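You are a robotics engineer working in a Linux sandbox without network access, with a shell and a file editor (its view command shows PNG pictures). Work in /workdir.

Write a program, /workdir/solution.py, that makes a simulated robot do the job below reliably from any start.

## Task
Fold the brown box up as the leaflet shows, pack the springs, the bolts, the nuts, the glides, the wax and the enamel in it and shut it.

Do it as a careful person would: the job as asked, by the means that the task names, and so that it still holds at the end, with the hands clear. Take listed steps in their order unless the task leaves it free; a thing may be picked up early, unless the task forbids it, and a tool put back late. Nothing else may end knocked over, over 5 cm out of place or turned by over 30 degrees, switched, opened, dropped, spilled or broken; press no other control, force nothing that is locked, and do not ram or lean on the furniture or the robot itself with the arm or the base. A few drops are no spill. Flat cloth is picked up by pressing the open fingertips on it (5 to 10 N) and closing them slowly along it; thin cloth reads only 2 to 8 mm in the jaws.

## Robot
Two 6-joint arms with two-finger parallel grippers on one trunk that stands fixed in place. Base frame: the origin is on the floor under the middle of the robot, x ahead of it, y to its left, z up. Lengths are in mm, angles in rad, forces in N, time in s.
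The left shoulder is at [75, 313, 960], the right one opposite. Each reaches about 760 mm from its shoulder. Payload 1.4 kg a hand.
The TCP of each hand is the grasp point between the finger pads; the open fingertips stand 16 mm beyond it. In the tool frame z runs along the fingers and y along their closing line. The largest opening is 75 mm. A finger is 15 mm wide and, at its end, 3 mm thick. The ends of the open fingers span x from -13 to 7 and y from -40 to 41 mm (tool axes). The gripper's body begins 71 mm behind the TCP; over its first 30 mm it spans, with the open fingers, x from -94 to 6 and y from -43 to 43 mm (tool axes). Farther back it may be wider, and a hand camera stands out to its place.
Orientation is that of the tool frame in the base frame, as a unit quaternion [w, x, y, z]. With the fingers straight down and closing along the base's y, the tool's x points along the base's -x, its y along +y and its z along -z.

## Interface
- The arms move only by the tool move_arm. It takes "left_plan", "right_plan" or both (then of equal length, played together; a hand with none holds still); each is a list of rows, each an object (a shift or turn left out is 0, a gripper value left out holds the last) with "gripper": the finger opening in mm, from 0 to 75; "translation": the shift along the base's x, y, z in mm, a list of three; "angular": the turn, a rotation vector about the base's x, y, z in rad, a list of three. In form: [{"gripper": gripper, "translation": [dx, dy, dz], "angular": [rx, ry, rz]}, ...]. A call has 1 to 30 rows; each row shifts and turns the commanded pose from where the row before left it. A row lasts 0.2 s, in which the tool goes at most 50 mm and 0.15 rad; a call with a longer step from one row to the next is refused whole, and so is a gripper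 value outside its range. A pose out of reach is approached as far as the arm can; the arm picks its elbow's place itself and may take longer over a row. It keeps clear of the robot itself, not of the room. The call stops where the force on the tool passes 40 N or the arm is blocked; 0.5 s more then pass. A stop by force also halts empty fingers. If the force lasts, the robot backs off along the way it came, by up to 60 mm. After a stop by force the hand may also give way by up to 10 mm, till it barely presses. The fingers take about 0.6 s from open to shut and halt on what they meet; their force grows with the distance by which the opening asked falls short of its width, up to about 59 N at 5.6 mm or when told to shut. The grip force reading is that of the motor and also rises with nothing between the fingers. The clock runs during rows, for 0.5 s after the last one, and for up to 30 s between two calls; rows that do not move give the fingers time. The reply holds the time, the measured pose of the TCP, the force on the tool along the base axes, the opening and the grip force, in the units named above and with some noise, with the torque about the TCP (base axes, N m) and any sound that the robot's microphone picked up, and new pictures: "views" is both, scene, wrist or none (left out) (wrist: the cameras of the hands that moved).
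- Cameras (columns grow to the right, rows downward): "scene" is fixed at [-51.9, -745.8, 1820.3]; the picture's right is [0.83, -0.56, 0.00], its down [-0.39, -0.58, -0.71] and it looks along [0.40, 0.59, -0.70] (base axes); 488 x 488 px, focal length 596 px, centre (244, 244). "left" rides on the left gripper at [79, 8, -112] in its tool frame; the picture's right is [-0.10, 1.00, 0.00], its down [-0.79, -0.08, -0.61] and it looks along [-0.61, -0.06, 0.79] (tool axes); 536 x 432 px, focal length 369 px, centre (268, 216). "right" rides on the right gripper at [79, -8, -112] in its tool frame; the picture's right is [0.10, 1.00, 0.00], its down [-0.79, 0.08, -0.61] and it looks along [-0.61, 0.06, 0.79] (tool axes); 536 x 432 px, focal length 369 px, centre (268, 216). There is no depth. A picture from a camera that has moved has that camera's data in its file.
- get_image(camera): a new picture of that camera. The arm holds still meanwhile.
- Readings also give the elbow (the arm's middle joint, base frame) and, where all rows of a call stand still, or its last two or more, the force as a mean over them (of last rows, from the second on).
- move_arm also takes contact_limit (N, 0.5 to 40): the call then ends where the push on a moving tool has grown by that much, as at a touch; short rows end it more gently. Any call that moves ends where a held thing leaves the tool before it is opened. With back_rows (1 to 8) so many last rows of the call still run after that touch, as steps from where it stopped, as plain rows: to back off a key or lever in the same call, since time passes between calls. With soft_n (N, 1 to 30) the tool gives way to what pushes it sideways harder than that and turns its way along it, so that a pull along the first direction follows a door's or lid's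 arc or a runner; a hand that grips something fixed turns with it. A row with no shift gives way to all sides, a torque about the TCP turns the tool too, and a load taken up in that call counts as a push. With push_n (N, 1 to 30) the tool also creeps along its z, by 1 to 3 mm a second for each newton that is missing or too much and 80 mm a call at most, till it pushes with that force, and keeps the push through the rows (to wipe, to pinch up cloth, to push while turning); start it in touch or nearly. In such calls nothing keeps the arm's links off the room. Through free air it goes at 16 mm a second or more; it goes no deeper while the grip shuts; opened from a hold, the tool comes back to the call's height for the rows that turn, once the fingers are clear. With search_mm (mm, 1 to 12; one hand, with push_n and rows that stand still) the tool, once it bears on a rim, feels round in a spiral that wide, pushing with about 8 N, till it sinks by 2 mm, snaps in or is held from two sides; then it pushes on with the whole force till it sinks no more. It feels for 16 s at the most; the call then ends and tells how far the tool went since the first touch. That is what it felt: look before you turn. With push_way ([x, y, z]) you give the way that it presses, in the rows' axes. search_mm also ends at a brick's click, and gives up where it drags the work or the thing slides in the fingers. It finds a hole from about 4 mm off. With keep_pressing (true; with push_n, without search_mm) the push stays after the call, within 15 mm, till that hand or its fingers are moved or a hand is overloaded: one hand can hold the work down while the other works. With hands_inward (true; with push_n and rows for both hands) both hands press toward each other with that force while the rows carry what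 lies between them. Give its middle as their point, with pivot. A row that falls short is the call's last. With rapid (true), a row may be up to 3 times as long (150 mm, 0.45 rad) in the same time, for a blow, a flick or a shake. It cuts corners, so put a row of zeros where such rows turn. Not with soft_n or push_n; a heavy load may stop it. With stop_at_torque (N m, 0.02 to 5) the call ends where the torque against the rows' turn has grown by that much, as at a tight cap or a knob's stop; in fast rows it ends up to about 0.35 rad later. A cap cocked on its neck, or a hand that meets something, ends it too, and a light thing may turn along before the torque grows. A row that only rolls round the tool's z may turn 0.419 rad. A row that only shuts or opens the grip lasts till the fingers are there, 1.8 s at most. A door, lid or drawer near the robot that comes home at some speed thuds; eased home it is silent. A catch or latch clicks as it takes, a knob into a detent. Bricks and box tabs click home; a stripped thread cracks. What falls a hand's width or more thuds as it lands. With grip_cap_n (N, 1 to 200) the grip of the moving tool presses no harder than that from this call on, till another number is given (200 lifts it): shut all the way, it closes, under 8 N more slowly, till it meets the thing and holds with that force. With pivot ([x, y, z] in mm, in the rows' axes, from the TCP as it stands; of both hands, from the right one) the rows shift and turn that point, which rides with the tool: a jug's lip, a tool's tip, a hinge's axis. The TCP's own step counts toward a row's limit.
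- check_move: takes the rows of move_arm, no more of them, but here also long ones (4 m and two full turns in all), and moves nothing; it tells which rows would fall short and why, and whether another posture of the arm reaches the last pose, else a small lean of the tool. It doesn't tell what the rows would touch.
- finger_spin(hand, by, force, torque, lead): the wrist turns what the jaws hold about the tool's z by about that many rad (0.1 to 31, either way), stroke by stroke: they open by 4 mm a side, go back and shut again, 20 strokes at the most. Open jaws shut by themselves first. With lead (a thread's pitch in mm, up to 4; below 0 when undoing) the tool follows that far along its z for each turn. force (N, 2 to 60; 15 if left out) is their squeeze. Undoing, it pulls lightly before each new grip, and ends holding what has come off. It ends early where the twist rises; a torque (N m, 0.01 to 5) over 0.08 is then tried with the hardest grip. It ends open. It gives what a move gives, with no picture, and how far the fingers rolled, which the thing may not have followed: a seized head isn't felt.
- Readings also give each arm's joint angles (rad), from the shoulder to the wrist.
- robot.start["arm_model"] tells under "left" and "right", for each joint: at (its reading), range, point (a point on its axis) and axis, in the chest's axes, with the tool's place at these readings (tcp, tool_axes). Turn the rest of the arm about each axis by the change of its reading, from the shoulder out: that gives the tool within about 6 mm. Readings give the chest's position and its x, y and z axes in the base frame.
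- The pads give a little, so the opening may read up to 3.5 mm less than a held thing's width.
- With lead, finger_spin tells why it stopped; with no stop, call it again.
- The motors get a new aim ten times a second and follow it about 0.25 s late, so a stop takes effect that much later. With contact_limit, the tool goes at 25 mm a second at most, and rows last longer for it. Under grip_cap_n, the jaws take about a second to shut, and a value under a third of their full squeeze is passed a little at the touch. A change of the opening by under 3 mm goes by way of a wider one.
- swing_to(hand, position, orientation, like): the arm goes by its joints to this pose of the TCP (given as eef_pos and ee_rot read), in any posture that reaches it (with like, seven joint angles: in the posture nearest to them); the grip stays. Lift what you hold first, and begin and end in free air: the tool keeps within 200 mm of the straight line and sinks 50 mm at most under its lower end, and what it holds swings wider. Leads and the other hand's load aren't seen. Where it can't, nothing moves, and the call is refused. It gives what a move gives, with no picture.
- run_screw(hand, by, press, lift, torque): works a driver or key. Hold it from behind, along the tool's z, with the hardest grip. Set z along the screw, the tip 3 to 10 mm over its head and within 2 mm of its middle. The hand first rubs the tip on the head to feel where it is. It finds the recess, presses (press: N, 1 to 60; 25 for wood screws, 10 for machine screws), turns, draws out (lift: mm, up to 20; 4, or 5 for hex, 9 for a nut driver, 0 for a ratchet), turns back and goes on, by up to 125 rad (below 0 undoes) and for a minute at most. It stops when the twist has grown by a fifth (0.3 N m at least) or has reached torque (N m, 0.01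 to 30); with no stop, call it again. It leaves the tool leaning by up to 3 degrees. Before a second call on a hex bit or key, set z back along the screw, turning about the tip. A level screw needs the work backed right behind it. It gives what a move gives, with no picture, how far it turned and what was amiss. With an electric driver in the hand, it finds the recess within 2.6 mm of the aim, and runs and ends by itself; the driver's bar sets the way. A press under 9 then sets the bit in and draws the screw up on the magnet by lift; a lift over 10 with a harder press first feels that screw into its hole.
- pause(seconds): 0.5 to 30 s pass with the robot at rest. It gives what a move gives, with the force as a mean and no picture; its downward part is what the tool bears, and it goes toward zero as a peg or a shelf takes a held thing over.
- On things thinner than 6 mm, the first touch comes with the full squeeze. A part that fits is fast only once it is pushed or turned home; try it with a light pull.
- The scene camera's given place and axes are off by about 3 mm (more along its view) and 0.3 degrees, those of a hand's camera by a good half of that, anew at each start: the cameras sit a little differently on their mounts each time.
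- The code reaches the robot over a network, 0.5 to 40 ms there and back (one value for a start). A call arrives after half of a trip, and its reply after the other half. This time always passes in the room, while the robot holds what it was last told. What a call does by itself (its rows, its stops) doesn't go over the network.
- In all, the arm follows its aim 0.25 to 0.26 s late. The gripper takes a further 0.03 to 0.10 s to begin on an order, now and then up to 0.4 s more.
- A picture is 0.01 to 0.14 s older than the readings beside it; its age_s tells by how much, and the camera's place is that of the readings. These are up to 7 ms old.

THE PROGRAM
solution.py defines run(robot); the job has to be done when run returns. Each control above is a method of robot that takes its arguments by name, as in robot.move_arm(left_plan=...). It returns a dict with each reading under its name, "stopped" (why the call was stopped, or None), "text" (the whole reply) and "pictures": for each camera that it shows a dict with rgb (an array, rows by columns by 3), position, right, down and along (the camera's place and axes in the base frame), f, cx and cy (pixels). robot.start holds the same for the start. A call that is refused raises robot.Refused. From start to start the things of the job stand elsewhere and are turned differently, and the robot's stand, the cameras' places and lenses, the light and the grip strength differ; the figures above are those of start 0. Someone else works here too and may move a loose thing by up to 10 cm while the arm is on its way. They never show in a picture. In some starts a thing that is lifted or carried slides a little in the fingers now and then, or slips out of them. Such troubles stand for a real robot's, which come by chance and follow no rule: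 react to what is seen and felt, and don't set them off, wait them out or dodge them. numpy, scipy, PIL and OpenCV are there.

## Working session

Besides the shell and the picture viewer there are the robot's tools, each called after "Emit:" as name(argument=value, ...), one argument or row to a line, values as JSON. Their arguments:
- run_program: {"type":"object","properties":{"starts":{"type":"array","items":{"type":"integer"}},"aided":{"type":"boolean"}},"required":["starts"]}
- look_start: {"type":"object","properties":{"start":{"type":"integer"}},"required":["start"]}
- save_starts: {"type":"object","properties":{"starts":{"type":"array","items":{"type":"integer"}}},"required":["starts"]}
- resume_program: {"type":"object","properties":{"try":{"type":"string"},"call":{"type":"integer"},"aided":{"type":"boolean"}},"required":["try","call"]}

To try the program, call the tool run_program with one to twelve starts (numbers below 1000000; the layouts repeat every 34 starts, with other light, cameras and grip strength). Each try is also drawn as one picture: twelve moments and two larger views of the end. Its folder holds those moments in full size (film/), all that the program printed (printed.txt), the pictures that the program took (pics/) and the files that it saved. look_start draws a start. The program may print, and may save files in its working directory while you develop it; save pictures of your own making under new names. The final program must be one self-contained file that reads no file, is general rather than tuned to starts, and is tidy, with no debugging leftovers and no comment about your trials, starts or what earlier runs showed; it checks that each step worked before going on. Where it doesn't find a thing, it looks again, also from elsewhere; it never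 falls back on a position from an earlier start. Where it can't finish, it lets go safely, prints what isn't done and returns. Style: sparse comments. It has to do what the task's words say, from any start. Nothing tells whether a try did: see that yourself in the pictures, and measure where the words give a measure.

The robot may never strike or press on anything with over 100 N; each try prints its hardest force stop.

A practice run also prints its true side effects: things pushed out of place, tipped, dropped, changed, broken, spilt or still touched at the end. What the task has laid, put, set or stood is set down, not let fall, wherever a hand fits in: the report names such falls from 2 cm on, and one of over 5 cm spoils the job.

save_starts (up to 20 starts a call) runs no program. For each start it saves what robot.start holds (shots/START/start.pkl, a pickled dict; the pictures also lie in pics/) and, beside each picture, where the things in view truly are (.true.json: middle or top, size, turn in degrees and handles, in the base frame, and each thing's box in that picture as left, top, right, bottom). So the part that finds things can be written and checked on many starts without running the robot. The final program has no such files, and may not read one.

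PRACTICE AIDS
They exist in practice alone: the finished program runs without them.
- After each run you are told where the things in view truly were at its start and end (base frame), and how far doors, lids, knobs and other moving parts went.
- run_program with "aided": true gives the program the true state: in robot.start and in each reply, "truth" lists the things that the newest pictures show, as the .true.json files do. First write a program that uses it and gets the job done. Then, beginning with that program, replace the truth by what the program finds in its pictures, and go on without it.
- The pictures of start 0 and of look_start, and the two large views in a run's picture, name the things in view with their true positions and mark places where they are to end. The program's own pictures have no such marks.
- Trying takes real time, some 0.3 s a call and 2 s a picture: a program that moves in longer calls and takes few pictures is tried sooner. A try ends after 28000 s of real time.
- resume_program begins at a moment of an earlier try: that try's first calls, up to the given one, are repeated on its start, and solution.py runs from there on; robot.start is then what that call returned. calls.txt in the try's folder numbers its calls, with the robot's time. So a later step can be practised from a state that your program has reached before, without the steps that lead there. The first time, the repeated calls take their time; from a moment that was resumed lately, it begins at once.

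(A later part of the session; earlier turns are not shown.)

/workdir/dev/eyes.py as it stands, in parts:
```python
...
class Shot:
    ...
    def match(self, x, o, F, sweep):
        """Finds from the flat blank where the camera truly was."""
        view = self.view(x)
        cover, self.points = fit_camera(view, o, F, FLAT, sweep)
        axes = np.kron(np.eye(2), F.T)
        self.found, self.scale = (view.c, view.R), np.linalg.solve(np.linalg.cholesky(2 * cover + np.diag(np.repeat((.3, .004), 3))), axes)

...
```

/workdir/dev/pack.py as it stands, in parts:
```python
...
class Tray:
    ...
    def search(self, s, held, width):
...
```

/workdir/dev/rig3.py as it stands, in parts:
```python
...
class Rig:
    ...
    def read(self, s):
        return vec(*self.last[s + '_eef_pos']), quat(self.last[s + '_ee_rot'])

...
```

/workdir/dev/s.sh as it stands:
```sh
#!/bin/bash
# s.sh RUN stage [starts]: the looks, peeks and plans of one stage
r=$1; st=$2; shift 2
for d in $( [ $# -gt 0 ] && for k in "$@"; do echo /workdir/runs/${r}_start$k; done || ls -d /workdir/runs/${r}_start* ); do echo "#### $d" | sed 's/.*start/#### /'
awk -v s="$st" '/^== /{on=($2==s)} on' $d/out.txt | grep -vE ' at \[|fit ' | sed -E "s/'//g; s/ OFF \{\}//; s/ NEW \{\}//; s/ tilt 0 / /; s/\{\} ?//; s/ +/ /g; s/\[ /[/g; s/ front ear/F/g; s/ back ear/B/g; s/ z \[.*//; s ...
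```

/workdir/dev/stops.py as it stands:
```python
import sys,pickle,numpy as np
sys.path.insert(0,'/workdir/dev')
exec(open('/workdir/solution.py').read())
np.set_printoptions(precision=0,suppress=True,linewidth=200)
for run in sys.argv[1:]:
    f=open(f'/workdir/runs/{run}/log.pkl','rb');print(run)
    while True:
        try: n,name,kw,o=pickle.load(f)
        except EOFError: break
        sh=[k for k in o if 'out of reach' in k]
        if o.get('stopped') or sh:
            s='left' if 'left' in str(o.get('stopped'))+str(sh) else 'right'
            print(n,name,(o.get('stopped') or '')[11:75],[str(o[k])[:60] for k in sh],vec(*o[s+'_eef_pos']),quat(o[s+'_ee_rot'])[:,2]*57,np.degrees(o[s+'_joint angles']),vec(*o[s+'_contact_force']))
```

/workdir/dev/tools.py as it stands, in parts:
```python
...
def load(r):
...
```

```bash
cd /workdir/dev; awk '/^== /{on=($2=="front")} on' ../runs/056_start4/out.txt | cut -c1-200 | head -50; diff <(sed -n '/def roll_front/,/def locked/p' old/fold055.py) <(sed -n '/def roll_front/,/def locked/p' fold.py)
```

```text
== front 251 832 cpu 134 05:51:23
  plan front left room 15.0 place 0 z [  0.    6.  -56.7] x [-1.  0.  0.] hold [  0.  -43.7   3. ] [ 14.7   1.5 -55.1] [-0.6  0.8 -0.1]
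257 look 179 0.84 moved [ 5. -3.] err [2.5 0.7] -0.5 tilt 0 {} OFF {} NEW {}
261 down l at [  0.6 213.8   3.3] err [0.6 2.  0.3] [0.1 0.  0.2] push [ 0.  -0.2 -3.2]
262 push l at [  1.8 203.5   3.6] err [ 1.8 -2.3  0.6] [-0.9  0.1  0.4] push [ 0.  -6.2 -4.4]
263 12 l at [  1.7 200.3  26.9] err [ 1.7 -2.8  1.2] [-1.2  0.3  0.1] push [ 0.2 -4.7 -2.3]
264 24 l at [  0.7 192.   47.7] err [ 0.7 -3.7  0.3] [-1.3  0.1  0.2] push [ 0.2 -4.3 -1.1]
265 36 l at [  1.1 180.   67.4] err [ 1.1 -4.   0.4] [-1.2 -0.1  0.5] push [ 0.1 -3.9 -1.5]
268 look 148 0.81 moved [ 5. -3.] err [2.6 1.2] -0.4 tilt 0 {'front': '11/9.5 s12'} OFF {} NEW {}
  plan roll left room 14.9 z [  0.   -9.9 -56.1] x [-1.  0.  0.] [ 25.  205.   18.3] hold [-30. -45.   3.] [ 14.6   2.2 -55.1] [-0.7  0.7 -0.1]
275 look 165 0.84 moved [ 5. -3.] err [2.8 0.4] -0.6 tilt 0 {} OFF {} NEW {}
278 0.50 extra [0. 0. 0.] lift 0.0 l at [ 26.5 202.2  37. ] err [1.5 1.1 2.1] [0.  0.5 0.5] push [ 0.  -3.5 -3.6]
279 1.00 extra [-0.2 -0.2  0. ] lift 0.0 l at [ 28.3 195.4  55.4] err [3.3 1.  4.7] [-0.1  0.3  0.5] push [-0.2 -5.  -5.2]
280 1.50 extra [-0.7 -0.3  0. ] lift 0.0 l at [ 28.3 175.8  83.1] err [3.3 1.1 5.1] [-0.1  0.6  0.7] push [-0.7 -5.2 -5. ]
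281 2.00 extra [-1.2 -0.5  0. ] lift 0.0 l at [ 27.4 148.7 104.2] err [2.4 1.1 6.3] [-0.3  0.6  0.3] push [-1.  -5.8 -4.9]
282 2.50 extra [-1.6 -0.6  0. ] lift 0.0 l at [ 23.6 118.1  99.1] err [-1.4  0.1  4.5] [-0.5  1.1  0. ] push [-1.1 -4.9 -3.9]
283 3.00 extra [-1.4 -0.7  0. ] lift 0.0 l at [20.4 88.9 99.4] err [-4.6 -0.8  2.4] [-0.7  1.7  0.4] push [-0.6 -3.4 -2.6]
284 3.50 extra [-0.7 -0.5  0. ] lift 0.0 l at [ 21.1  80.9 102.1] err [-3.9 -2.7  6.5] [-1.5  1.7  0.5] push [ 0.1 -4.8 -5.5]
285 4.00 extra [-0.1 -0.1  0. ] lift 0.0 l at [ 21.8  74.4 100.6] err [-3.2 -2.9  7.2] [-2.3  1.7  0.4] push [ 0.3 -5.5 -7.1]
286 4.50 extra [0.4 0.3 0. ] lift 0.0 l at [21.7 66.7 97.6] err [-3.3 -4.2  7.9] [-2.8  1.2  0.2] push [ 0.5 -4.5 -6.9]
287 5.00 extra [0.9 0.9 0. ] lift 0.0 l at [23.  62.  93.8] err [-2.  -3.1  8.9] [-2.5  0.9  0.1] push [ 0.8 -4.8 -7.7]
288 5.50 extra [1.2 1.4 0. ] lift 0.0 l at [24.6 57.8 85.2] err [-0.4 -2.1  6.7] [-2.   1.   0.5] push [ 1.2 -3.8 -7.7]
289 6.00 extra [1.2 1.7 0. ] lift 0.0 l at [23.9 54.7 79.7] err [-1.1 -1.3  8.3] [-2.1  1.   0.6] push [ 1.  -3.9 -9.5]
290 6.25 extra [1.4 1.9 0. ] lift 0.5 l at [25.8 52.5 76.7] err [ 0.8 -2.5  8.2] [-2.   0.8  0.3] push [ 1.5 -3.2 -9.3]
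291 6.50 extra [1.3 2.3 0. ] lift 1.0 l at [24.8 52.8 71.6] err [-0.2 -1.4  6. ] [-1.8  0.7  0.5] push [ 0.8 -2.2 -8.8]
292 6.75 extra [1.3 2.5 0. ] lift 1.2 l at [26.8 53.1 68.7] err [ 1.8 -0.8  6.3] [-1.4  0.4  0.5] push [ 1.1 -2.7 -9.4]
293 7.00 extra [1.1 2.6 0. ] lift 1.7 l at [27.2 52.8 67.1] err [ 2.2 -0.9  7.8] [-1.5  0.5  0.5] push [  0.8  -3.3 -11. ]
294 7.25 extra [0.7 2.8 0. ] lift 2.7 l at [26.  53.1 61.6] err [ 1.  -0.5  5.4] [-1.4  0.4  0.3] push [ 0.2 -1.7 -9.9]
295 7.50 extra [0.6 2.8 0. ] lift 3.4 l at [26.1 53.  59. ] err [ 1.1 -0.9  6.1] [-1.4  0.2  0.4] push [  0.1  -1.1 -10.5]
296 7.75 extra [0.4 3.  0. ] lift 4.2 l at [26.5 53.9 55. ] err [ 1.5 -0.7  4.6] [-1.2  0.2  0.2] push [-0.1 -0.1 -9.9]
297 8.00 extra [0.2 3.1 0. ] lift 4.8 l at [26.5 58.3 50.3] err [1.5 2.8 2.6] [-0.   0.1  0.1] push [-0.3  0.1 -8.5]
298 8.25 extra [-0.   2.7  0. ] lift 5.0 l at [26.  59.9 48.4] err [1.  3.2 3.4] [-0.   0.2  0.2] push [-0.7 -0.2 -9.3]
299 8.50 extra [-0.2  2.2  0. ] lift 5.4 l at [25.2 60.3 45.5] err [0.2 2.2 2.9] [-0.5  0.2  0.2] push [-0.8  0.2 -8.3]
300 8.75 extra [-0.2  1.8  0. ] lift 5.5 l at [25.2 60.6 43.7] err [0.2 0.9 3.7] [-0.4  0.3  0.4] push [-0.7  0.1 -8.1]
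301 9.00 extra [-0.2  1.7  0. ] lift 5.5 l at [25.  61.7 41.2] err [-0.   0.1  3.7] [-0.9  0.1  0.1] push [-0.8  0.6 -7.6]
302 9.25 extra [-0.2  1.7  0. ] lift 5.4 l at [24.8 63.1 39.2] err [-0.2 -0.   3.5] [-0.9  0.   0.3] push [-0.8  0.9 -6.8]
303 9.50 extra [-0.2  1.7  0. ] lift 5.0 l at [24.  66.1 37.1] err [-1.   1.5  3.4] [-0.9  0.1  0.3] push [-0.8  1.1 -6.1]
  STOP stopped in row 3 (left hand): the held thing left the tool; the comman []
307 9.75 extra [-0.1  1.5  0. ] lift 4.4 l at [25.  65.  35.4] err [ 0.  -1.2  3.7] [-0.4  0.   0.1] push [-0.4  0.7 -5.4]
308 10.00 extra [-0.1  1.7  0. ] lift 3.5 l at [24.8 66.7 33. ] err [-0.2 -1.3  3.6] [-0.2  0.1  0. ] push [-0.4  1.1 -4.7]
310 shut 14.1 l at [23.2 98.7 57.5] err [-1.8  0.9  2.5] [-0.2  0.2  0.4] push [-0.2  0.6 -1.6]
311 rolled 8.5 l at [24.1 96.2 54.7] err [-0.9 -1.6 -0.3] [-0.7  0.1  0. ] push [0.2 0.7 0.4]
313 down l at [24.1 95.3 51.2] err [-0.9 -2.5  4.2] [-0.8  0.6 -0.1] push [-0.1  0.7 -4.8]
315 shut 14.6 l at [23.9 98.  53.3] err [-1.1  0.2 -1.7] [-0.3  0.2  0.1] push [ 0.4 -0.1  2.2]
316 rolled 8.2 l at [24.9 95.9 52.2] err [-0.1 -1.9 -2.8] [-0.6 -0.1  0.3] push [0.2 0.7 3.3]
318 down l at [23.2 96.6 49.9] err [-1.8 -1.2  2.9] [-1.  -0.1  0.1] push [-0.6  0.8 -2.7]
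320 shut 14.5 l at [23.3 97.7 54.3] err [-1.7 -0.1 -0.7] [-0.4 -0.1  0.3] push [0.1 0.3 1.3]
321 rolled 8.5 l at [24.  96.2 52.4] err [-1.  -1.6 -2.6] [-0.7 -0.2  0.2] push [-0.1  0.9  3.4]
323 down l at [24.7 95.8 51. ] err [-0.3 -2.   4. ] [-1.  -0.2 -0. ] push [-0.6  0.7 -4.4]
326 look 154 0.92 moved [ 6. -5.] err [ 2.3 -1.5] 0.3 tilt 0 {'top': '60/33.7 s0', 'inner': '57/72.0 s0', 'front': '47/52.5 s16'} OFF {'far front ear': '81/86.9'} NEW {'far front ear': 86.9}
59a60,61
>             if rig.last[s + '_grip_width'] < 1:
>                 raise Trouble('the wall is not between the jaws')
72c74
<         self.look(s, {} if self.locked() else ranges('front'))
---
>         self.look(s, *([] if self.locked() else ranges('front')))
```

```bash
cd /workdir/dev; awk '/^== /{on=($2=="front")} on' ../runs/055_start1/out.txt | cut -c1-200 | head -50; diff <(sed -n '/def raise_edge/,/def fold_over/p' old/fold055.py) <(sed -n '/def raise_edge/,/def fold_over/p' fold.py)
```

```text
== front 213 727
  plan front left room 14.5 place 0 z [  0.    6.  -56.7] x [-1.  0.  0.] hold [  0.  -18.7   3. ] [  7.5  34.3 -44.9] [ 0.  -0.8 -0.6]
221 look 202 0.78 moved [11. 11.] err [0.8 0.2] -0.1 tilt 0 {} OFF {'far back ear': '89/-41.3'} NEW {}
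225 down l at [ -2.8 213.2   2.4] err [-2.8  1.4 -0.6] [-0.   0.3 -0.2] push [ 0.2 -0.2 -1.4]
226 push l at [  0.5 204.6   3.3] err [ 0.5 -1.2  0.3] [-0.2  0.5 -0.3] push [ 0.4 -6.7 -3.9]
227 12 l at [ -0.2 201.8  26.2] err [-0.2 -1.3  0.5] [-0.7  0.6 -0.6] push [ 0.5 -5.3 -0.8]
228 24 l at [ -2.1 193.2  48.1] err [-2.1 -2.5  0.7] [-0.8  0.4 -0.2] push [ 0.2 -4.6 -1.5]
229 36 l at [ -2.3 181.5  67.6] err [-2.3 -2.5  0.5] [-1.   0.4  0.2] push [ 0.4 -4.5 -0.6]
232 look 160 0.76 moved [12. 11.] err [2.3 0.9] -0.1 tilt 0 {'front': '11/9.7 s14'} OFF {'far back ear': '88/-41.3'} NEW {}
  plan roll left room 11.7 z [  0.   -9.9 -56.1] x [-1.  0.  0.] [  0.  204.9  18.6] hold [  0. -45.   3.] [ 20.4  17.3 -50.3] [-0.9  0.1 -0.3]
239 look 216 0.78 moved [13. 12.] err [1.1 0.1] 0.0 tilt 0 {} OFF {'far back ear': '85/-41.2'} NEW {}
244 0.50 extra [0. 0. 0.] lift 0.0 l at [  2.9 202.5  36.3] err [2.9 1.5 1. ] [-0.2  0.1 -0.1] push [-0.  -3.3 -3.3]
245 1.00 extra [-0.4 -0.2  0. ] lift 0.0 l at [  2.8 197.6  50.9] err [ 2.8  3.4 -0.1] [ 0.5 -0.2 -0.2] push [-0.5 -4.6 -2.1]
246 1.50 extra [-0.8 -0.7  0. ] lift 0.0 l at [  2.8 178.6  80.1] err [2.8 4.  1.9] [ 0.6  0.1 -0.3] push [-0.8 -6.2 -4.4]
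247 2.00 extra [-1.3 -1.3  0. ] lift 0.0 l at [ -2.4 146.6 101.6] err [-2.4 -1.   3.6] [-1.2  1.2 -0.2] push [-0.5 -4.8 -3.5]
248 2.50 extra [-0.9 -1.2  0. ] lift 0.0 l at [  0.8 115.7  99.2] err [ 0.8 -2.4  4.9] [-1.3  0.9 -0.4] push [-0.1 -4.4 -3.8]
249 3.00 extra [-1.  -0.8  0. ] lift 0.0 l at [ -1.7  88.  100.1] err [-1.7 -1.8  3.5] [-1.1  1.3 -0.2] push [-0.  -4.1 -3.7]
250 3.50 extra [-0.8 -0.6  0. ] lift 0.0 l at [ -2.5  81.3 100.5] err [-2.5 -2.3  5.2] [-2.   1.4  0. ] push [-0.  -5.3 -6.6]
251 4.00 extra [-0.4 -0.2  0. ] lift 0.0 l at [ -1.6  74.3 100. ] err [-1.6 -3.2  6.9] [-2.3  1.3  0. ] push [ 0.3 -6.  -7.8]
252 4.50 extra [-0.2  0.3  0. ] lift 0.0 l at [ 1.4 66.6 98.4] err [ 1.4 -4.4  9. ] [-2.7  0.9 -0.3] push [ 0.7 -5.6 -8. ]
253 5.00 extra [-0.4  0.9  0. ] lift 0.0 l at [-0.4 61.5 91.3] err [-0.4 -3.9  6.6] [-2.7  0.9 -0.3] push [ 0.3 -4.1 -6.9]
254 5.50 extra [-0.3  1.5  0. ] lift 0.0 l at [-2.7 57.3 82.5] err [-2.7 -2.9  4.2] [-2.2  0.9 -0.1] push [ 0.  -2.  -6.1]
255 6.00 extra [0.1 2.  0. ] lift 0.0 l at [-0.5 55.3 75.2] err [-0.5 -1.1  3.9] [-1.9  0.8 -0.2] push [ 0.6 -2.9 -8.2]
256 6.25 extra [0.2 2.1 0. ] lift 0.1 l at [-0.1 54.6 71.6] err [-0.1 -0.8  3.6] [-1.7  0.5 -0.4] push [ 0.4 -2.5 -8.1]
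257 6.50 extra [0.2 2.2 0. ] lift 0.1 l at [ 3.8 54.  69.1] err [ 3.8 -0.6  4.4] [-1.1  0.1 -0.6] push [ 0.7 -2.7 -8.1]
258 6.75 extra [-0.4  2.3  0. ] lift 0.2 l at [ 3.2 54.4 65.1] err [3.2 0.2 3.8] [-0.7  0.2 -0.5] push [ 0.1 -2.7 -8.4]
259 7.00 extra [-0.8  2.3  0. ] lift 0.3 l at [-0.2 55.2 59.7] err [-0.2  1.2  1.8] [-0.6  0.4 -0.3] push [-0.8 -2.3 -8.3]
260 7.25 extra [-0.8  2.1  0. ] lift 0.4 l at [-1.3 55.8 53.8] err [-1.3  1.8 -0.2] [-0.5  0.7 -0.3] push [-0.8 -1.3 -7.2]
261 7.50 extra [-0.6  1.9  0. ] lift 0.1 l at [ 2.5 54.8 51.8] err [2.5 0.6 2. ] [-0.4  0.4 -0.3] push [-0.2 -1.4 -7.5]
262 7.75 extra [-1.   1.8  0. ] lift 0.0 l at [ 1.3 56.  49. ] err [1.3 1.1 2.7] [-0.5  0.6 -0.4] push [-0.7 -1.4 -8.4]
263 8.00 extra [-1.2  1.6  0. ] lift 0.1 l at [-1.2 57.1 45.3] err [-1.2  1.2  2.1] [-0.6  0.9 -0.2] push [-1.1 -0.8 -8.9]
264 8.25 extra [-1.   1.4  0. ] lift 0.4 l at [-1.2 58.3 43.2] err [-1.2  1.3  2.6] [-0.6  1.1 -0.1] push [-0.9 -0.9 -9.2]
265 8.50 extra [-0.8  1.2  0. ] lift 0.9 l at [-1.7 58.9 40.7] err [-1.7  0.5  2.5] [-0.9  1.2  0. ] push [-0.6 -0.4 -8.1]
266 8.75 extra [-0.6  1.2  0. ] lift 0.9 l at [-2.  59.1 39. ] err [-2.  -1.   3.4] [-0.9  1.  -0.1] push [-0.3 -0.2 -7.8]
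267 9.00 extra [-0.3  1.3  0. ] lift 0.8 l at [-0.7 62.5 35.4] err [-0.7  0.6  2.4] [-0.3  0.9  0.2] push [ 0.  -0.1 -6.8]
268 9.25 extra [-0.2  1.2  0. ] lift 0.4 l at [-0.7 62.4 33.4] err [-0.7 -1.   2.4] [-0.9  0.9  0.2] push [ 0.3  0.4 -6.3]
  STOP stopped in row 3 (left hand): the held thing left the tool; the comman []
272 9.50 extra [-0.1  1.4  0. ] lift 0.0 l at [-2.5 66.9 29.6] err [-2.5  2.1  0.6] [ 0.7  0.4 -0.2] push [ 0.2 -0.2 -2.3]
273 9.75 extra [0.3 1.  0. ] lift 0.0 l at [-3.3 67.7 27.8] err [-3.3  1.2  0.2] [ 0.3  0.5 -0.2] push [ 0.7 -0.1 -1.4]
274 10.00 extra [0.8 0.9 0. ] lift 0.0 l at [-2.  67.9 27.3] err [-2.  -0.2  1.1] [-0.2  0.8  0.1] push [ 1.4  0.  -2.2]
275 peek front {'near': 90.4, 'front': 89.6, 'top': 97.4, 'inner': 50.1}
  STOP stopped in row 3 (left hand): the held thing left the tool; the comman []
  STOP stopped in row 1 (left hand): the held thing left the tool; the comman []
284 shut 23.3 l at [-3.5 95.5 57.9] err [-3.5 -2.3  2.9] [-1.6  0.8  0.3] push [ 0.6  2.2 -2.5]
285 rolled 8.9 l at [-1.2 97.9 57.2] err [-1.2  0.1  2.2] [-0.2  0.5  0.1] push [ 0.3  0.  -2.8]
   HEARD 287 heard click, click
287 down l at [-3.8 97.1 51.1] err [-3.8 -0.7  4.1] [-0.9  0.8 -0.2] push [ 0.2  0.7 -5. ]
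288 peek front {'near': 90.2, 'front': 89.7, 'top': 80.9, 'inner': 99.5}
291 look 151 0.78 moved [14. 13.] err [1.3 0.5] 0.1 tilt 0 {} OFF {'top': '87/80.8', 'far back ear': '84/-41.1'} NEW {'front': 89.5, 'top': 80.8, 'inner': 98.4}
295 press l at [ 0.7 92.  56.2] err [ 0.7 -0.9 -0.3] [-0.7 -0.3 -0. ] push [ -0.1   0.4 -14.8]
5c5
<         L, ahead, places, end = (109.5, 2, (0, -25, 25), 'inner') if name == 'front' else (span(name), -5, (0, -30, 30, -60, 60), name)
---
>         L, ahead, end = (109.5, 2, 'inner') if name == 'front' else (span(name), -5, name)
13c13
<         s, way, held = self.plan_flap(name, make, (0, top), places, (6, 12, 18, 24), depths, 20, (0,), [name, 'top', 'inner'])
---
>         s, way, held = self.plan_flap(name, make, (0, top), {6: 0, 12: 2, 18: 7, 24: 14}, depths, 20, (0,), [name, 'top', 'inner'])
17c17
<         for _ in range(3):
---
>         for push in (force, force + 1.5, force + 3):
24c24
<             self.lean_on(s, [way(start, force + 1, 3, bite)], held, rest=3)
---
>             self.lean_on(s, [way(start, push + 1, 3, bite)], held, rest=3)
28c28
<                 self.lean_on(s, [way(k, force, 0, bite) for k in ((a + deg) / 2, deg)], held, step=3, rot=.03, rest=2)
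---
>                 self.lean_on(s, [way(k, push, 0, bite) for k in ((a + deg) / 2, deg)], held, step=3, rot=.03, rest=2)
31a32
>                     self.look(s)
35c36
<                 back = [way(deg * k, f * force, 0, bite) for k, f in ((.8, .6), (.6, .3), (.45, 0))]
---
>                 back = [way(deg * k, f * push, 0, bite) for k, f in ((.8, .6), (.6, .3), (.45, 0))]
37,39c38,40
<                 self.angle[name] = 15
<             self.look(s, {name: (0, 30)})
<             if self.angle[name] > 8:
---
>                 self.angle[name] = 11 if name == 'front' else 15
>                 self.look(s, {name: (9, 21)})
>                 self.angle[name] = max(self.angle[name], 9)
```

```bash
cd /workdir/dev; diff <(sed -n '/def lean_on/,/def plan_flap/p' old/fold055.py) <(sed -n '/def lean_on/,/def plan_flap/p' fold.py); diff <(sed -n '/def fold_front/,/def close/p' old/fold055.py) <(sed -n '/def fold_front/,/def fill/p' fold.py); for r in 055 056; do for d in ../runs/${r}_start*; do echo $d $(awk '/^== /{on=($2=="front")} on' $d/out.txt | grep -E 'plan roll|HEARD|peek front' | head -3 | sed -E 's/hold.*//; s/ +/ /g' | cut -c1-130); done; done
```

```text
28c28
<     def plan_flap(self, name, make, marks, places, tilts, depths, force, shapes, skip):
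---
>     def plan_flap(self, name, make, marks, tilts, depths, force, shapes, skip):
2c2
<         for _ in range(5):
---
>         for _ in range(6):
13c13
<     def close(self):
---
>     def fill(self):
../runs/055_start1 plan roll left room 11.7 z [ 0. -9.9 -56.1] x [-1. 0. 0.] [ 0. 204.9 18.6] 275 peek front {'near': 90.4, 'front': 89.6, 'top': 97.4, 'inner': 50.1} HEARD 287 heard click, click
../runs/055_start11 plan roll left room 12.5 z [ 0. -9.9 -56.1] x [-1. 0. 0.] [ 0. 204.6 20.6] 276 peek front {'front': 88.5, 'top': 98.3, 'inner': 46.1} HEARD 284 heard click, click
../runs/055_start14 plan roll left room 14.0 z [ 0. -9.9 -56.1] x [-1. 0. 0.] [ 0. 204.7 20. ] 283 peek front {'near': 84.2, 'front': 88.5, 'top': 94.2, 'inner': 55.0, 'near front ear': -57.0} HEARD 294 heard click, click
../runs/055_start17 plan roll left room 14.9 z [ 0. -9.9 -56.1] x [-1. 0. 0.] [ 0. 205. 18.] 310 peek front {'far': 90.2, 'front': 90.1, 'top': 97.4, 'inner': 53.7, 'far front ear': 89.7} HEARD 318 heard click, click
../runs/055_start18 plan roll left room 14.9 z [ 0. -9.9 -56.1] x [-1. 0. 0.] [ 0. 204.9 18.8] 301 peek front {'near': 91.4, 'far': 84.4, 'front': 88.7, 'top': 97.9, 'inner': 52.5} HEARD 309 heard click, click
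../runs/055_start19 plan roll left room 12.2 z [ 0. -9.9 -56.1] x [-1. 0. 0.] [ 0. 202. 32.1] 294 peek front {'front': 4.3} 300 peek front {'front': 4.3}
../runs/055_start2 plan roll left room 13.8 z [ 0. -9.9 -56.1] x [-1. 0. 0.] [ 0. 204.7 19.8] 342 peek front {'near': 90.8, 'far': 84.4, 'front': 88.6, 'top': 97.7, 'inner': 51.1} HEARD 350 heard click, click
../runs/055_start3
../runs/055_start6 plan roll left room 14.9 z [ 0. -9.9 -56.1] x [-1. 0. 0.] [ 0. 204.1 23.4] 314 peek front {'near': 90.4, 'front': 88.5, 'top': 97.8, 'inner': 48.0} HEARD 322 heard click, click
../runs/055_start7
../runs/055_start8 plan roll left room 14.8 z [ 0. -9.9 -56.1] x [-1. 0. 0.] [ 0. 204.9 18.7] 287 peek front {'front': 90.5, 'top': 97.6, 'inner': 50.5} HEARD 295 heard click, click
../runs/055_start9 plan roll left room 13.4 z [ 0. -9.9 -56.1] x [-1. 0. 0.] [ 0. 204.3 22.5] 407 peek front {'front': 90.5, 'top': 98.3, 'inner': 51.9, 'far front ear': 90.0} HEARD 412 heard click, click
../runs/056_start0 plan roll left room 9.9 z [ 0. -9.9 -56.1] x [-1. 0. 0.] [-25. 204.8 19.4] plan roll left room 12.9 z [ 0. -9.9 -56.1] x [-1. 0. 0.] [ 0. 128.1 86.2] plan roll left room 12.8 z [ 0. -9.9 -56.1] x [-1. 0. 0.] [ 0. 130. 75.2]
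../runs/056_start10 plan roll left room 14.1 z [ 0. -9.9 -56.1] x [-1. 0. 0.] [ 0. 204.4 21.5] HEARD 295 heard click, click
../runs/056_start12 plan roll left room 14.2 z [ 0. -9.9 -56.1] x [-1. 0. 0.] [ 25. 204.2 22.6] plan roll left room 14.5 z [ 0. -9.9 -56.1] x [-1. 0. 0.] [25. 92.5 61.6] plan roll left room 14.2 z [ 0. -9.9 -56.1] x [-1. 0. 0.] [25. 93.5 59.9]
../runs/056_start13 plan roll left room 13.9 z [ 0. -9.9 -56.1] x [-1. 0. 0.] [ 0. 205.1 17.6] plan roll left room 13.8 z [ 0. -9.9 -56.1] x [-1. 0. 0.] [ 0. 113.8 82. ] plan roll left room 14.2 z [ 0. -9.9 -56.1] x [-1. 0. 0.] [ 0. 105.8 84.6]
../runs/056_start15 plan roll left room 14.6 z [ 0. -9.9 -56.1] x [-1. 0. 0.] [ 0. 204.8 19.4] plan roll left room 14.9 z [ 11.9 -9.7 -54.9] x [-1. -0. -0.2] [ 0. 98.7 71.2] plan roll left room 15.0 z [ 0. -9.9 -56.1] x [-1. 0. 0.] [ 0. 93.6 65.9]
../runs/056_start16 plan roll left room 13.2 z [ 0. -9.9 -56.1] x [-1. 0. 0.] [ 0. 204.8 19.2] plan roll left room 14.6 z [ 0. -9.9 -56.1] x [-1. 0. 0.] [ 0. 101.5 73.1] plan roll left room 14.4 z [ 0. -9.9 -56.1] x [-1. 0. 0.] [ 0. 97.5 69.1]
../runs/056_start17 plan roll left room 14.9 z [ 0. -9.9 -56.1] x [-1. 0. 0.] [ 0. 204.8 19.2] plan roll left room 14.9 z [ 0. -9.9 -56.1] x [-1. 0. 0.] [ 0. 111.9 80.5] plan roll left room 14.9 z [ 0. -9.9 -56.1] x [-1. 0. 0.] [ 0. 108.4 80.9]
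../runs/056_start3 plan roll left room 11.4 z [ 0. -9.9 -56.1] x [-1. 0. 0.] [ 0. 205.1 16.7] plan roll left room 13.9 z [ 0. -9.9 -56.1] x [-1. 0. 0.] [ 0. 95.9 53.9] plan roll left room 12.2 z [ 0. -9.9 -56.1] x [-1. 0. 0.] [ 0. 94.9 55.8]
../runs/056_start4 plan roll left room 14.9 z [ 0. -9.9 -56.1] x [-1. 0. 0.] [ 25. 205. 18.3] plan roll left room 13.3 z [ 0. -9.9 -56.1] x [-1. 0. 0.] [ 0. 96. 57.3] plan roll left room 13.7 z [ 0. -9.9 -56.1] x [-1. 0. 0.] [ 0. 94.6 56.9]
../runs/056_start5 plan roll left room 15.0 z [ 0. -9.9 -56.1] x [-1. 0. 0.] [ 0. 203.7 25.1] plan roll left room 14.9 z [ 0. -9.9 -56.1] x [-1. 0. 0.] [ 0. 103.8 76.9] HEARD 373 heard click, click
../runs/056_start7 plan roll left room 14.0 z [ 0. -9.9 -56.1] x [-1. 0. 0.] [ 0. 204.8 19.7] plan roll left room 12.7 z [ 0. -9.9 -56.1] x [-1. 0. 0.] [ 0. 95.9 59.2] plan roll left room 15.0 z [ 0. -9.9 -56.1] x [-1. 0. 0.] [25. 96.1 56.5]
../runs/056_start9 plan roll left room 13.3 z [ 0. -9.9 -56.1] x [-1. 0. 0.] [ 0. 205. 18.3] plan roll left room 13.3 z [ 0. -9.9 -56.1] x [-1. 0. 0.] [ 0. 99.3 69. ] plan roll left room 13.8 z [ 0. -9.9 -56.1] x [-1. 0. 0.] [ 0. 99.2 68.3]
```

```bash
cd /workdir/dev; cat tools.py | head -30; cat > t38.py <<'EOF'
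import sys,re,glob
from tools import load
TN={'near': 'right side', 'far': 'left side', 'front': 'front wall', 'top': 'wall top', 'inner': 'inner wall','nF':'right front ear','fF':'left front ear','nB':'right back ear','fB':'left back ear'}
for d in sorted(glob.glob('/workdir/runs/05[2-6]_start*')):
    try: L=open(d+'/out.txt').read().split('\n')
    except: continue
    k=[i for i,l in enumerate(L) if 'plan roll' in l]
    if not k: continue
    n0=next(int(l.split()[0]) for l in L[k[0]:] if re.match(r'\d+ look',l))
    end=k[1] if len(k)>1 else len(L)
    ok=any('click' in l for l in L[k[0]:end])
    T={}
    for n,name,kw,o in load(d.split('/')[-1]):
        if n>n0: break
        for t in o.get('truth',[]) or []: T[t['name'].replace('brown box ','')]=t
    z=[l for l in L[k[0]:end] if re.match(r'\d+ (5.00|6.00|7.00|8.00) ',l)][:4]
    print(d[14:],ok,{a:T[b]['now'] for a,b in TN.items() if b in T},[re.search(r'at \[(.*?)\]',l)[1].split()[1:] for l in z])
EOF
python3 t38.py | sed "s/'//g"
```

```text
import sys,pickle,glob,cv2,numpy as np
sys.path.insert(0,'/workdir/dev')
np.set_printoptions(precision=1,suppress=True,linewidth=200)
def rundir(r):
    r=str(r)
    return sorted(glob.glob(f'/workdir/runs/{r}*'))[-1] if not r.startswith('/') else r
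def load(r):
    d=rundir(r) if not glob.glob(f'/workdir/runs/{r}') else f'/workdir/runs/{r}'
    f=open(d+'/log.pkl','rb');out=[]
    while True:
        try: n,name,kw,o=pickle.load(f)
        except EOFError: break
        for p in o.get('pictures',{}).values(): p['rgb']=cv2.imdecode(p.pop('png'),1)
        out.append((n,name,kw,o))
    return out
def sheet(ims,cols=3,scale=1.,out='/workdir/pics/m.png',labels=None):
    ims=[cv2.resize(i,None,fx=scale,fy=scale,interpolation=cv2.INTER_AREA if scale<1 else cv2.INTER_CUBIC) for i in ims]
    h=max(i.shape[0] for i in ims);w=max(i.shape[1] for i in ims)
    W=np.zeros((h*((len(ims)+cols-1)//cols),w*cols,3),np.uint8)
    for k,i in enumerate(ims):
        if i.ndim==2: i=np.dstack([i]*3)
        i=np.ascontiguousarray(i)
        if labels: cv2.putText(i,str(labels[k]),(3,14),0,.5,(255,255,0),1,cv2.LINE_AA)
        W[(k//cols)*h:(k//cols)*h+i.shape[0],(k%cols)*w:(k%cols)*w+i.shape[1]]=i
    cv2.imwrite(out,W[...,::-1])
055_start1 True {near: 87.9, far: 89.4, front: 9.7, top: 0.7, inner: 0.8, nF: 87.3, fF: 89.5, nB: 86.4, fB: -41.2} [[61.5, 91.3], [55.3, 75.2], [55.2, 59.7], [57.1, 45.3]]
055_start11 True {near: 91.9, far: 95.2, front: 9.4, top: 0.7, inner: 0.8, nF: 91.2, fF: -42.7, nB: 89.4, fB: -42.6} [[62.5, 90.1], [55.5, 73.9], [57., 58.2], [58.1, 45.7]]
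055_start14 True {near: 91.3, far: 90.0, front: 10.6, top: 0.8, inner: 0.9, nF: -26.8, fF: 88.8, nB: 15.5, fB: -38.6} [[60.8, 87.7], [56.4, 71.2], [58.4, 54.8], [56.7, 49.2]]
055_start17 True {near: 89.2, far: 88.0, front: 10.3, top: 0.6, inner: 0.7, nF: 89.5, fF: 86.2, nB: 90.0, fB: 87.6} [[60.6, 88.9], [54.3, 72.3], [55.7, 55.4], [56.5, 44.6]]
055_start18 True {near: 74.2, far: 92.5, front: 8.9, top: 0.7, inner: 0.8, nF: 91.1, fF: -31.6, nB: 85.1, fB: -2.7} [[60.7, 86.6], [54.4, 71.7], [56.2, 51.3], [55.9, 48.4]]
055_start19 False {near: 87.2, far: 88.8, front: 4.2, top: -1.4, inner: -1.0, nF: 89.9, fF: 86.1, nB: 83.0, fB: 92.7} [[67.8, 81.9], [61.6, 64.5], [56.9, 52.8], [58.4, 40.7]]
055_start2 True {near: 85.6, far: 91.4, front: 8.9, top: 0.8, inner: 0.9, nF: 91.2, fF: -40.5, nB: 88.0, fB: -41.1} [[59.9, 87.9], [56.3, 71.3], [57.6, 50.9], [57.3, 45.4]]
055_start6 True {near: 85.7, far: 84.8, front: 10.7, top: 0.9, inner: 1.0, nF: 90.8, fF: -41.6, nB: 84.5, fB: -41.8} [[61.6, 86.1], [55.5, 69.2], [57.4, 51.7], [57.5, 41.6]]
055_start8 True {near: 86.4, far: 89.3, front: 9.4, top: 0.7, inner: 0.8, nF: 88.7, fF: 85.3, nB: 87.7, fB: 86.6} [[62.2, 89.9], [55., 71.6], [55.5, 57.], [56.9, 43.4]]
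055_start9 True {near: 85.6, far: 88.2, front: 9.9, top: 1.2, inner: 1.2, nF: 90.6, fF: 92.0, nB: 87.4, fB: -40.0} [[61.5, 79.5], [55.5, 65.2], [56.5, 47.6], [57.9, 37.7]]
056_start0 False {near: 71.8, far: 78.0, front: 9.4, top: 0.7, inner: 0.8, nF: 89.6, fF: 87.6, nB: 11.4, fB: -1.0} [[61.8, 89.1], [53.6, 73.9], [51., 68.5], [52.3, 66.]]
056_start10 True {near: 84.0, far: 82.1, front: 9.4, top: 0.8, inner: 0.9, nF: 86.7, fF: 78.0, nB: 86.4, fB: 90.3} [[61.5, 88.6], [55.7, 73.2], [53.5, 60.], [61.6, 42.3]]
056_start12 False {near: 80.7, far: 80.1, front: 11.2, top: 0.9, inner: 1.0, nF: 89.5, fF: 86.0, nB: 87.0, fB: 87.3} [[61.9, 86.7], [55.6, 72.6], [52.8, 63.8], [53.4, 58.9]]
056_start13 False {near: 83.3, far: 81.1, front: 8.9, top: 3.6, inner: 0.8, nF: 85.3, fF: 78.6, nB: 87.8, fB: 86.8} [[61.5, 97.], [53.1, 81.4], [52., 69.6], [56.1, 61.4]]
056_start15 False {near: 81.8, far: 82.8, front: 9.2, top: 0.9, inner: 1.0, nF: 85.9, fF: 75.6, nB: 85.1, fB: 87.2} [[60.8, 88.2], [54.7, 72.9], [52.9, 66.], [53.3, 61.1]]
056_start16 False {near: 86.1, far: 76.1, front: 8.4, top: 0.7, inner: 0.8, nF: 92.1, fF: 70.7, nB: 86.3, fB: 86.4} [[61.1, 85.8], [55.2, 69.5], [53., 59.1], [53.3, 55.]]
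056_start17 False {near: 83.2, far: 88.2, front: 10.4, top: 0.5, inner: 0.6, nF: 85.3, fF: 88.8, nB: 85.0, fB: 89.2} [[62.9, 97.5], [55.9, 82.2], [54.8, 71.7], [57.6, 64.9]]
056_start3 False {near: 84.2, far: 81.4, front: 10.1, top: 0.9, inner: 1.0, nF: 89.4, fF: 84.9, nB: 87.3, fB: 87.4} [[58.8, 93.2], [52.5, 77.2], [51.9, 63.4], [55.2, 46.7]]
056_start4 False {near: 84.8, far: 82.2, front: 9.5, top: 0.5, inner: 0.6, nF: 85.7, fF: 79.7, nB: 88.2, fB: 90.6} [[62., 93.8], [54.7, 79.7], [52.8, 67.1], [58.3, 50.3]]
056_start5 False {near: 81.5, far: 81.0, front: 12.9, top: 0.7, inner: 0.8, nF: 84.5, fF: 80.1, nB: 85.2, fB: 84.4} [[65.3, 102.6], [56.6, 89.5], [54.6, 78.9], [55.3, 73.7]]
056_start7 False {near: 84.0, far: 81.7, front: 9.3, top: 0.9, inner: 1.0, nF: 87.0, fF: 86.8, nB: 86.5, fB: 87.2} [[61.9, 86.2], [55.4, 70.6], [53., 61.5], [58.6, 41.3]]
056_start9 False {near: 83.0, far: 80.5, front: 8.8, top: 0.3, inner: 0.5, nF: 88.8, fF: 82.2, nB: 87.1, fB: 83.2} [[62.1, 95.6], [54.3, 79.2], [52.6, 69.], [54.7, 57.3]]
```

```bash
cd /workdir/dev; python3 stops.py 056_start0 056_start16 056_start5 056_start13 056_start17 2>&1 | cut -c1-220 | head -40; W=190 ./s.sh 056 ears 0 16 | head -70
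```

```text
056_start0
171 move_arm row 10 (right hand): the force on the tool passed its limit at 4 [] [346.  37. 801.] [ -6.  20. -53.] [41. 47.  0. 81. 42. 70. 15.] [-1.  0.  3.]
056_start16
465 move_arm row 5 (left hand): the held thing left the tool; the commanded p [] [406. 141. 807.] [ -1. -28. -50.] [11. 39.  0. 99. 37. 61. 12.] [-1.  1.  1.]
471 move_arm row 5 (left hand): the held thing left the tool; the commanded p [] [416. 134. 807.] [ -0. -21. -53.] [15. 40.  0. 94. 40. 69. 15.] [-0.  2.  4.]
485 move_arm row 12 (left hand): the force on the tool passed its limit at 44 [] [414. 131. 814.] [ -1.   9. -56.] [26. 48.  0. 76. 61. 98. 26.] [ 0.  2. 16.]
521 move_arm row 9 (left hand): the force on the tool passed its limit at 47  [] [409. 136. 820.] [ -2.  10. -56.] [26. 48.  0. 75. 64. 98. 24.] [-0. -3. 12.]
557 move_arm row 9 (left hand): the force on the tool passed its limit at 44  [] [409. 140. 821.] [ -2.  11. -56.] [26. 47.  0. 76. 64. 99. 24.] [ 4.  3. 21.]
596 move_arm row 10 (left hand): the force on the tool passed its limit at 43 [] [409. 135. 819.] [ -2.  10. -56.] [26. 48.  0. 75. 64. 98. 25.] [ 1.  1. 16.]
630 move_arm row 10 (left hand): the force on the tool passed its limit at 44 [] [409. 137. 818.] [ -2.  10. -56.] [26. 48.  0. 76. 63. 98. 24.] [ 2. -4. 10.]
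056_start5
319 move_arm row 4 (left hand): the force on the tool passed its limit at 43  [] [451. 222. 820.] [  2.  -1. -57.] [10. 43.  0. 83. 52. 89.  7.] [ 0.  0. 16.]
056_start13
398 move_arm row 8 (left hand): the force on the tool passed its limit at 41  [] [420. 189. 814.] [  0.  12. -56.] [ 20.  43.   0.  84.  57. 101.  21.] [-0. -3. 15.]
424 move_arm row 3 (left hand): the held thing left the tool; the commanded p [] [427. 189. 802.] [  2. -14. -55.] [10. 39.  0. 95. 41. 76. 12.] [ 1.  2. -1.]
429 move_arm row 3 (left hand): the held thing left the tool; the commanded p [] [429. 187. 800.] [  3.  -8. -56.] [12. 40.  0. 93. 43. 83. 14.] [ 2.  1. -0.]
435 move_arm row 2 (left hand): the held thing left the tool; the commanded p [] [429. 186. 796.] [  2.  -2. -57.] [15. 41.  0. 91. 45. 89. 16.] [ 4.  0. -1.]
440 move_arm row 4 (left hand): the held thing left the tool; the commanded p [] [428. 184. 794.] [  2.   5. -57.] [18. 43.  0. 88. 47. 95. 19.] [4. 1. 1.]
464 move_arm row 5 (left hand): the held thing left the tool; the commanded p [] [417. 255. 878.] [  4.   2. -57.] [ 7. 29.  0. 91. 56. 92. 13.] [-4.  1. -0.]
481 move_arm row 3 (left hand): the held thing left the tool; the commanded p [] [429. 192. 801.] [  2. -16. -55.] [ 9. 39.  0. 95. 41. 74. 10.] [ 2.  1. -0.]
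489 move_arm row 2 (left hand): the held thing left the tool; the commanded p [] [429. 186. 796.] [  2.  -2. -57.] [15. 42.  0. 91. 45. 89. 16.] [4. 0. 1.]
515 move_arm row 5 (left hand): the held thing left the tool; the commanded p [] [419. 248. 876.] [  3.   3. -57.] [ 8. 30.  0. 90. 57. 93. 13.] [-3. -1. -0.]
558 move_arm row 8 (left hand): the held thing left the tool; the commanded p [] [424. 195. 782.] [  1.   1. -57.] [15. 43.  0. 92. 44. 91. 16.] [ 2. -1.  2.]
564 move_arm row 9 (left hand): the held thing left the tool; the commanded p [] [425. 194. 790.] [  2.   2. -57.] [16. 42.  0. 91. 46. 93. 17.] [-3.  1.  1.]
572 move_arm row 9 (left hand): the held thing left the tool; the commanded p [] [426. 193. 790.] [  2.   3. -57.] [16. 43.  0. 90. 46. 93. 17.] [-4.  1.  3.]
609 move_arm row 7 (left hand): the held thing left the tool; the commanded p [] [428. 196. 783.] [  2.   1. -57.] [15. 43.  0. 91. 44. 91. 16.] [ 4. -1.  1.]
622 move_arm row 6 (left hand): the held thing left the tool; the commanded p [] [428. 196. 785.] [  2.   1. -57.] [14. 43.  0. 91. 44. 91. 15.] [-0. -1. -0.]
056_start17
373 move_arm row 8 (left hand): the force on the tool passed its limit at 50  [] [359. 229. 819.] [ -2.  12. -56.] [ 17.  31.   0. 104.  50. 101.  15.] [ 3. -4. 17.]
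417 move_arm row 8 (left hand): the held thing left the tool; the commanded p [] [360. 246. 780.] [ -0.   3. -57.] [ 11.  32.   0. 112.  37.  93.   7.] [0. 1. 1.]
421 move_arm row 7 (left hand): the held thing left the tool; the commanded p [] [361. 236. 787.] [ -1.  13. -55.] [ 17.  34.   0. 107.  43. 103.  15.] [2. 0. 1.]
456 move_arm row 3 (left hand): the held thing left the tool; the commanded p [] [362. 228. 795.] [ -0.  11. -56.] [ 17.  33.   0. 107.  43. 100.  15.] [ 4. -1.  2.]
460 move_arm row 2 (left hand): the held thing left the tool; the commanded p [] [362. 228. 795.] [ -0.  11. -56.] [ 17.  33.   0. 107.  44. 101.  15.] [-0. -0.  0.]
#### 0
== ears 147 457 cpu 89 05:41:11
 plan farF left room 15.0
153 look 122 0.94 err [1.9 0.4] -0.1 
159 look 156 0.82 err [1.2 -0.9] -0.1 {farF: 88/87.9 s7} NEW {far: 76.9}
 plan nearB right room 15.0
167 look 196 0.78 err [1.4 -1.4] -0.2 
 STOP stopped in row 10 (right hand): the force on the tool passed its limit []
nearB: a hand was stopped
181 look 144 0.92 err [0.3 1.1] 0.2 {nearB: 12/11.4 s3}
 plan nearF left room 14.9
188 look 161 0.79 err [1.3 -0.9] 0.1 
194 look 219 0.85 err [-0.9 -0.1] 0.4 {nearF: 88/89.7 s4} NEW {near: 80.1}
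 plan farB left room 4.7
202 look 175 0.84 err [2.6 -0.6] -0.1 OFF {near: 82/72.0} NEW {near: 72.0}
farB: the arms would meet
!! ears the arms would meet
#### 16
== ears 271 724 cpu 128 05:48:23
 plan farF left room 15.0
277 look 161 0.86 err [0.9 -0.2] -0.2 OFF {nearB: -0/-8.6}
285 look 175 0.86 err [1.5 0.2] -0.5 {farF: 84/84.2 s5} OFF {nearB: -0/-8.6} NEW {far: 72.7}
 plan nearB right room 15.0
296 look 151 0.83 err [2 -0.2] -0.3 OFF {nearB: -0/-8.6}
304 look 233 0.85 err [1.8 -0.5] -0.3 {nearB: 86/86.5 s5} NEW {near: 82.1}
 plan nearF left room 15.0
312 look 171 0.86 err [0.6 -0.9] -0.2 
320 look 193 0.82 err [0.7 -0.7] -0.1 {nearF: 92/93.0 s5}
 plan farB right room 11.3
330 look 79 0.68 err [1 -1.4] -0.2 OFF {near: 85/80.3}
338 look 140 0.74 err [1.3 -1 ] -0.3 {farB: 87/86.5 s4} OFF {near: 86/80.3}
 plan seat far (np.float64(12.550688655958604), 15, np.float64(2.4493113440413956), left)
342 look 174 0.81 err [2.3 -1 ] -0.6 
349 peek far {far: 92.0, farF: 76.8}
351 look 185 0.85 err [1.8 -0.7] -0.3 {far: 77/76.2 s8} NEW {farF: 76.7}
 plan seat near (np.float64(14.164540667113451), 15, np.float64(0.8354593328865482), left)
353 look 153 0.87 err [0.2 -0.4] -0.1 
359 peek near {near: 92.0}
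361 look 156 0.86 err [0.5 0.3] -0.1 {near: 87/86.3 s10}
 plan seat far (np.float64(10.645742611166366), 15, np.float64(4.354257388833635), left)
363 look 182 0.85 err [2 0.6] -0.3 
369 peek far {far: 92.0, farF: 70.1}
371 look 190 0.85 err [1.6 -0.7] -0.1 {far: 76/76.2 s8} NEW {farF: 70.6}
```

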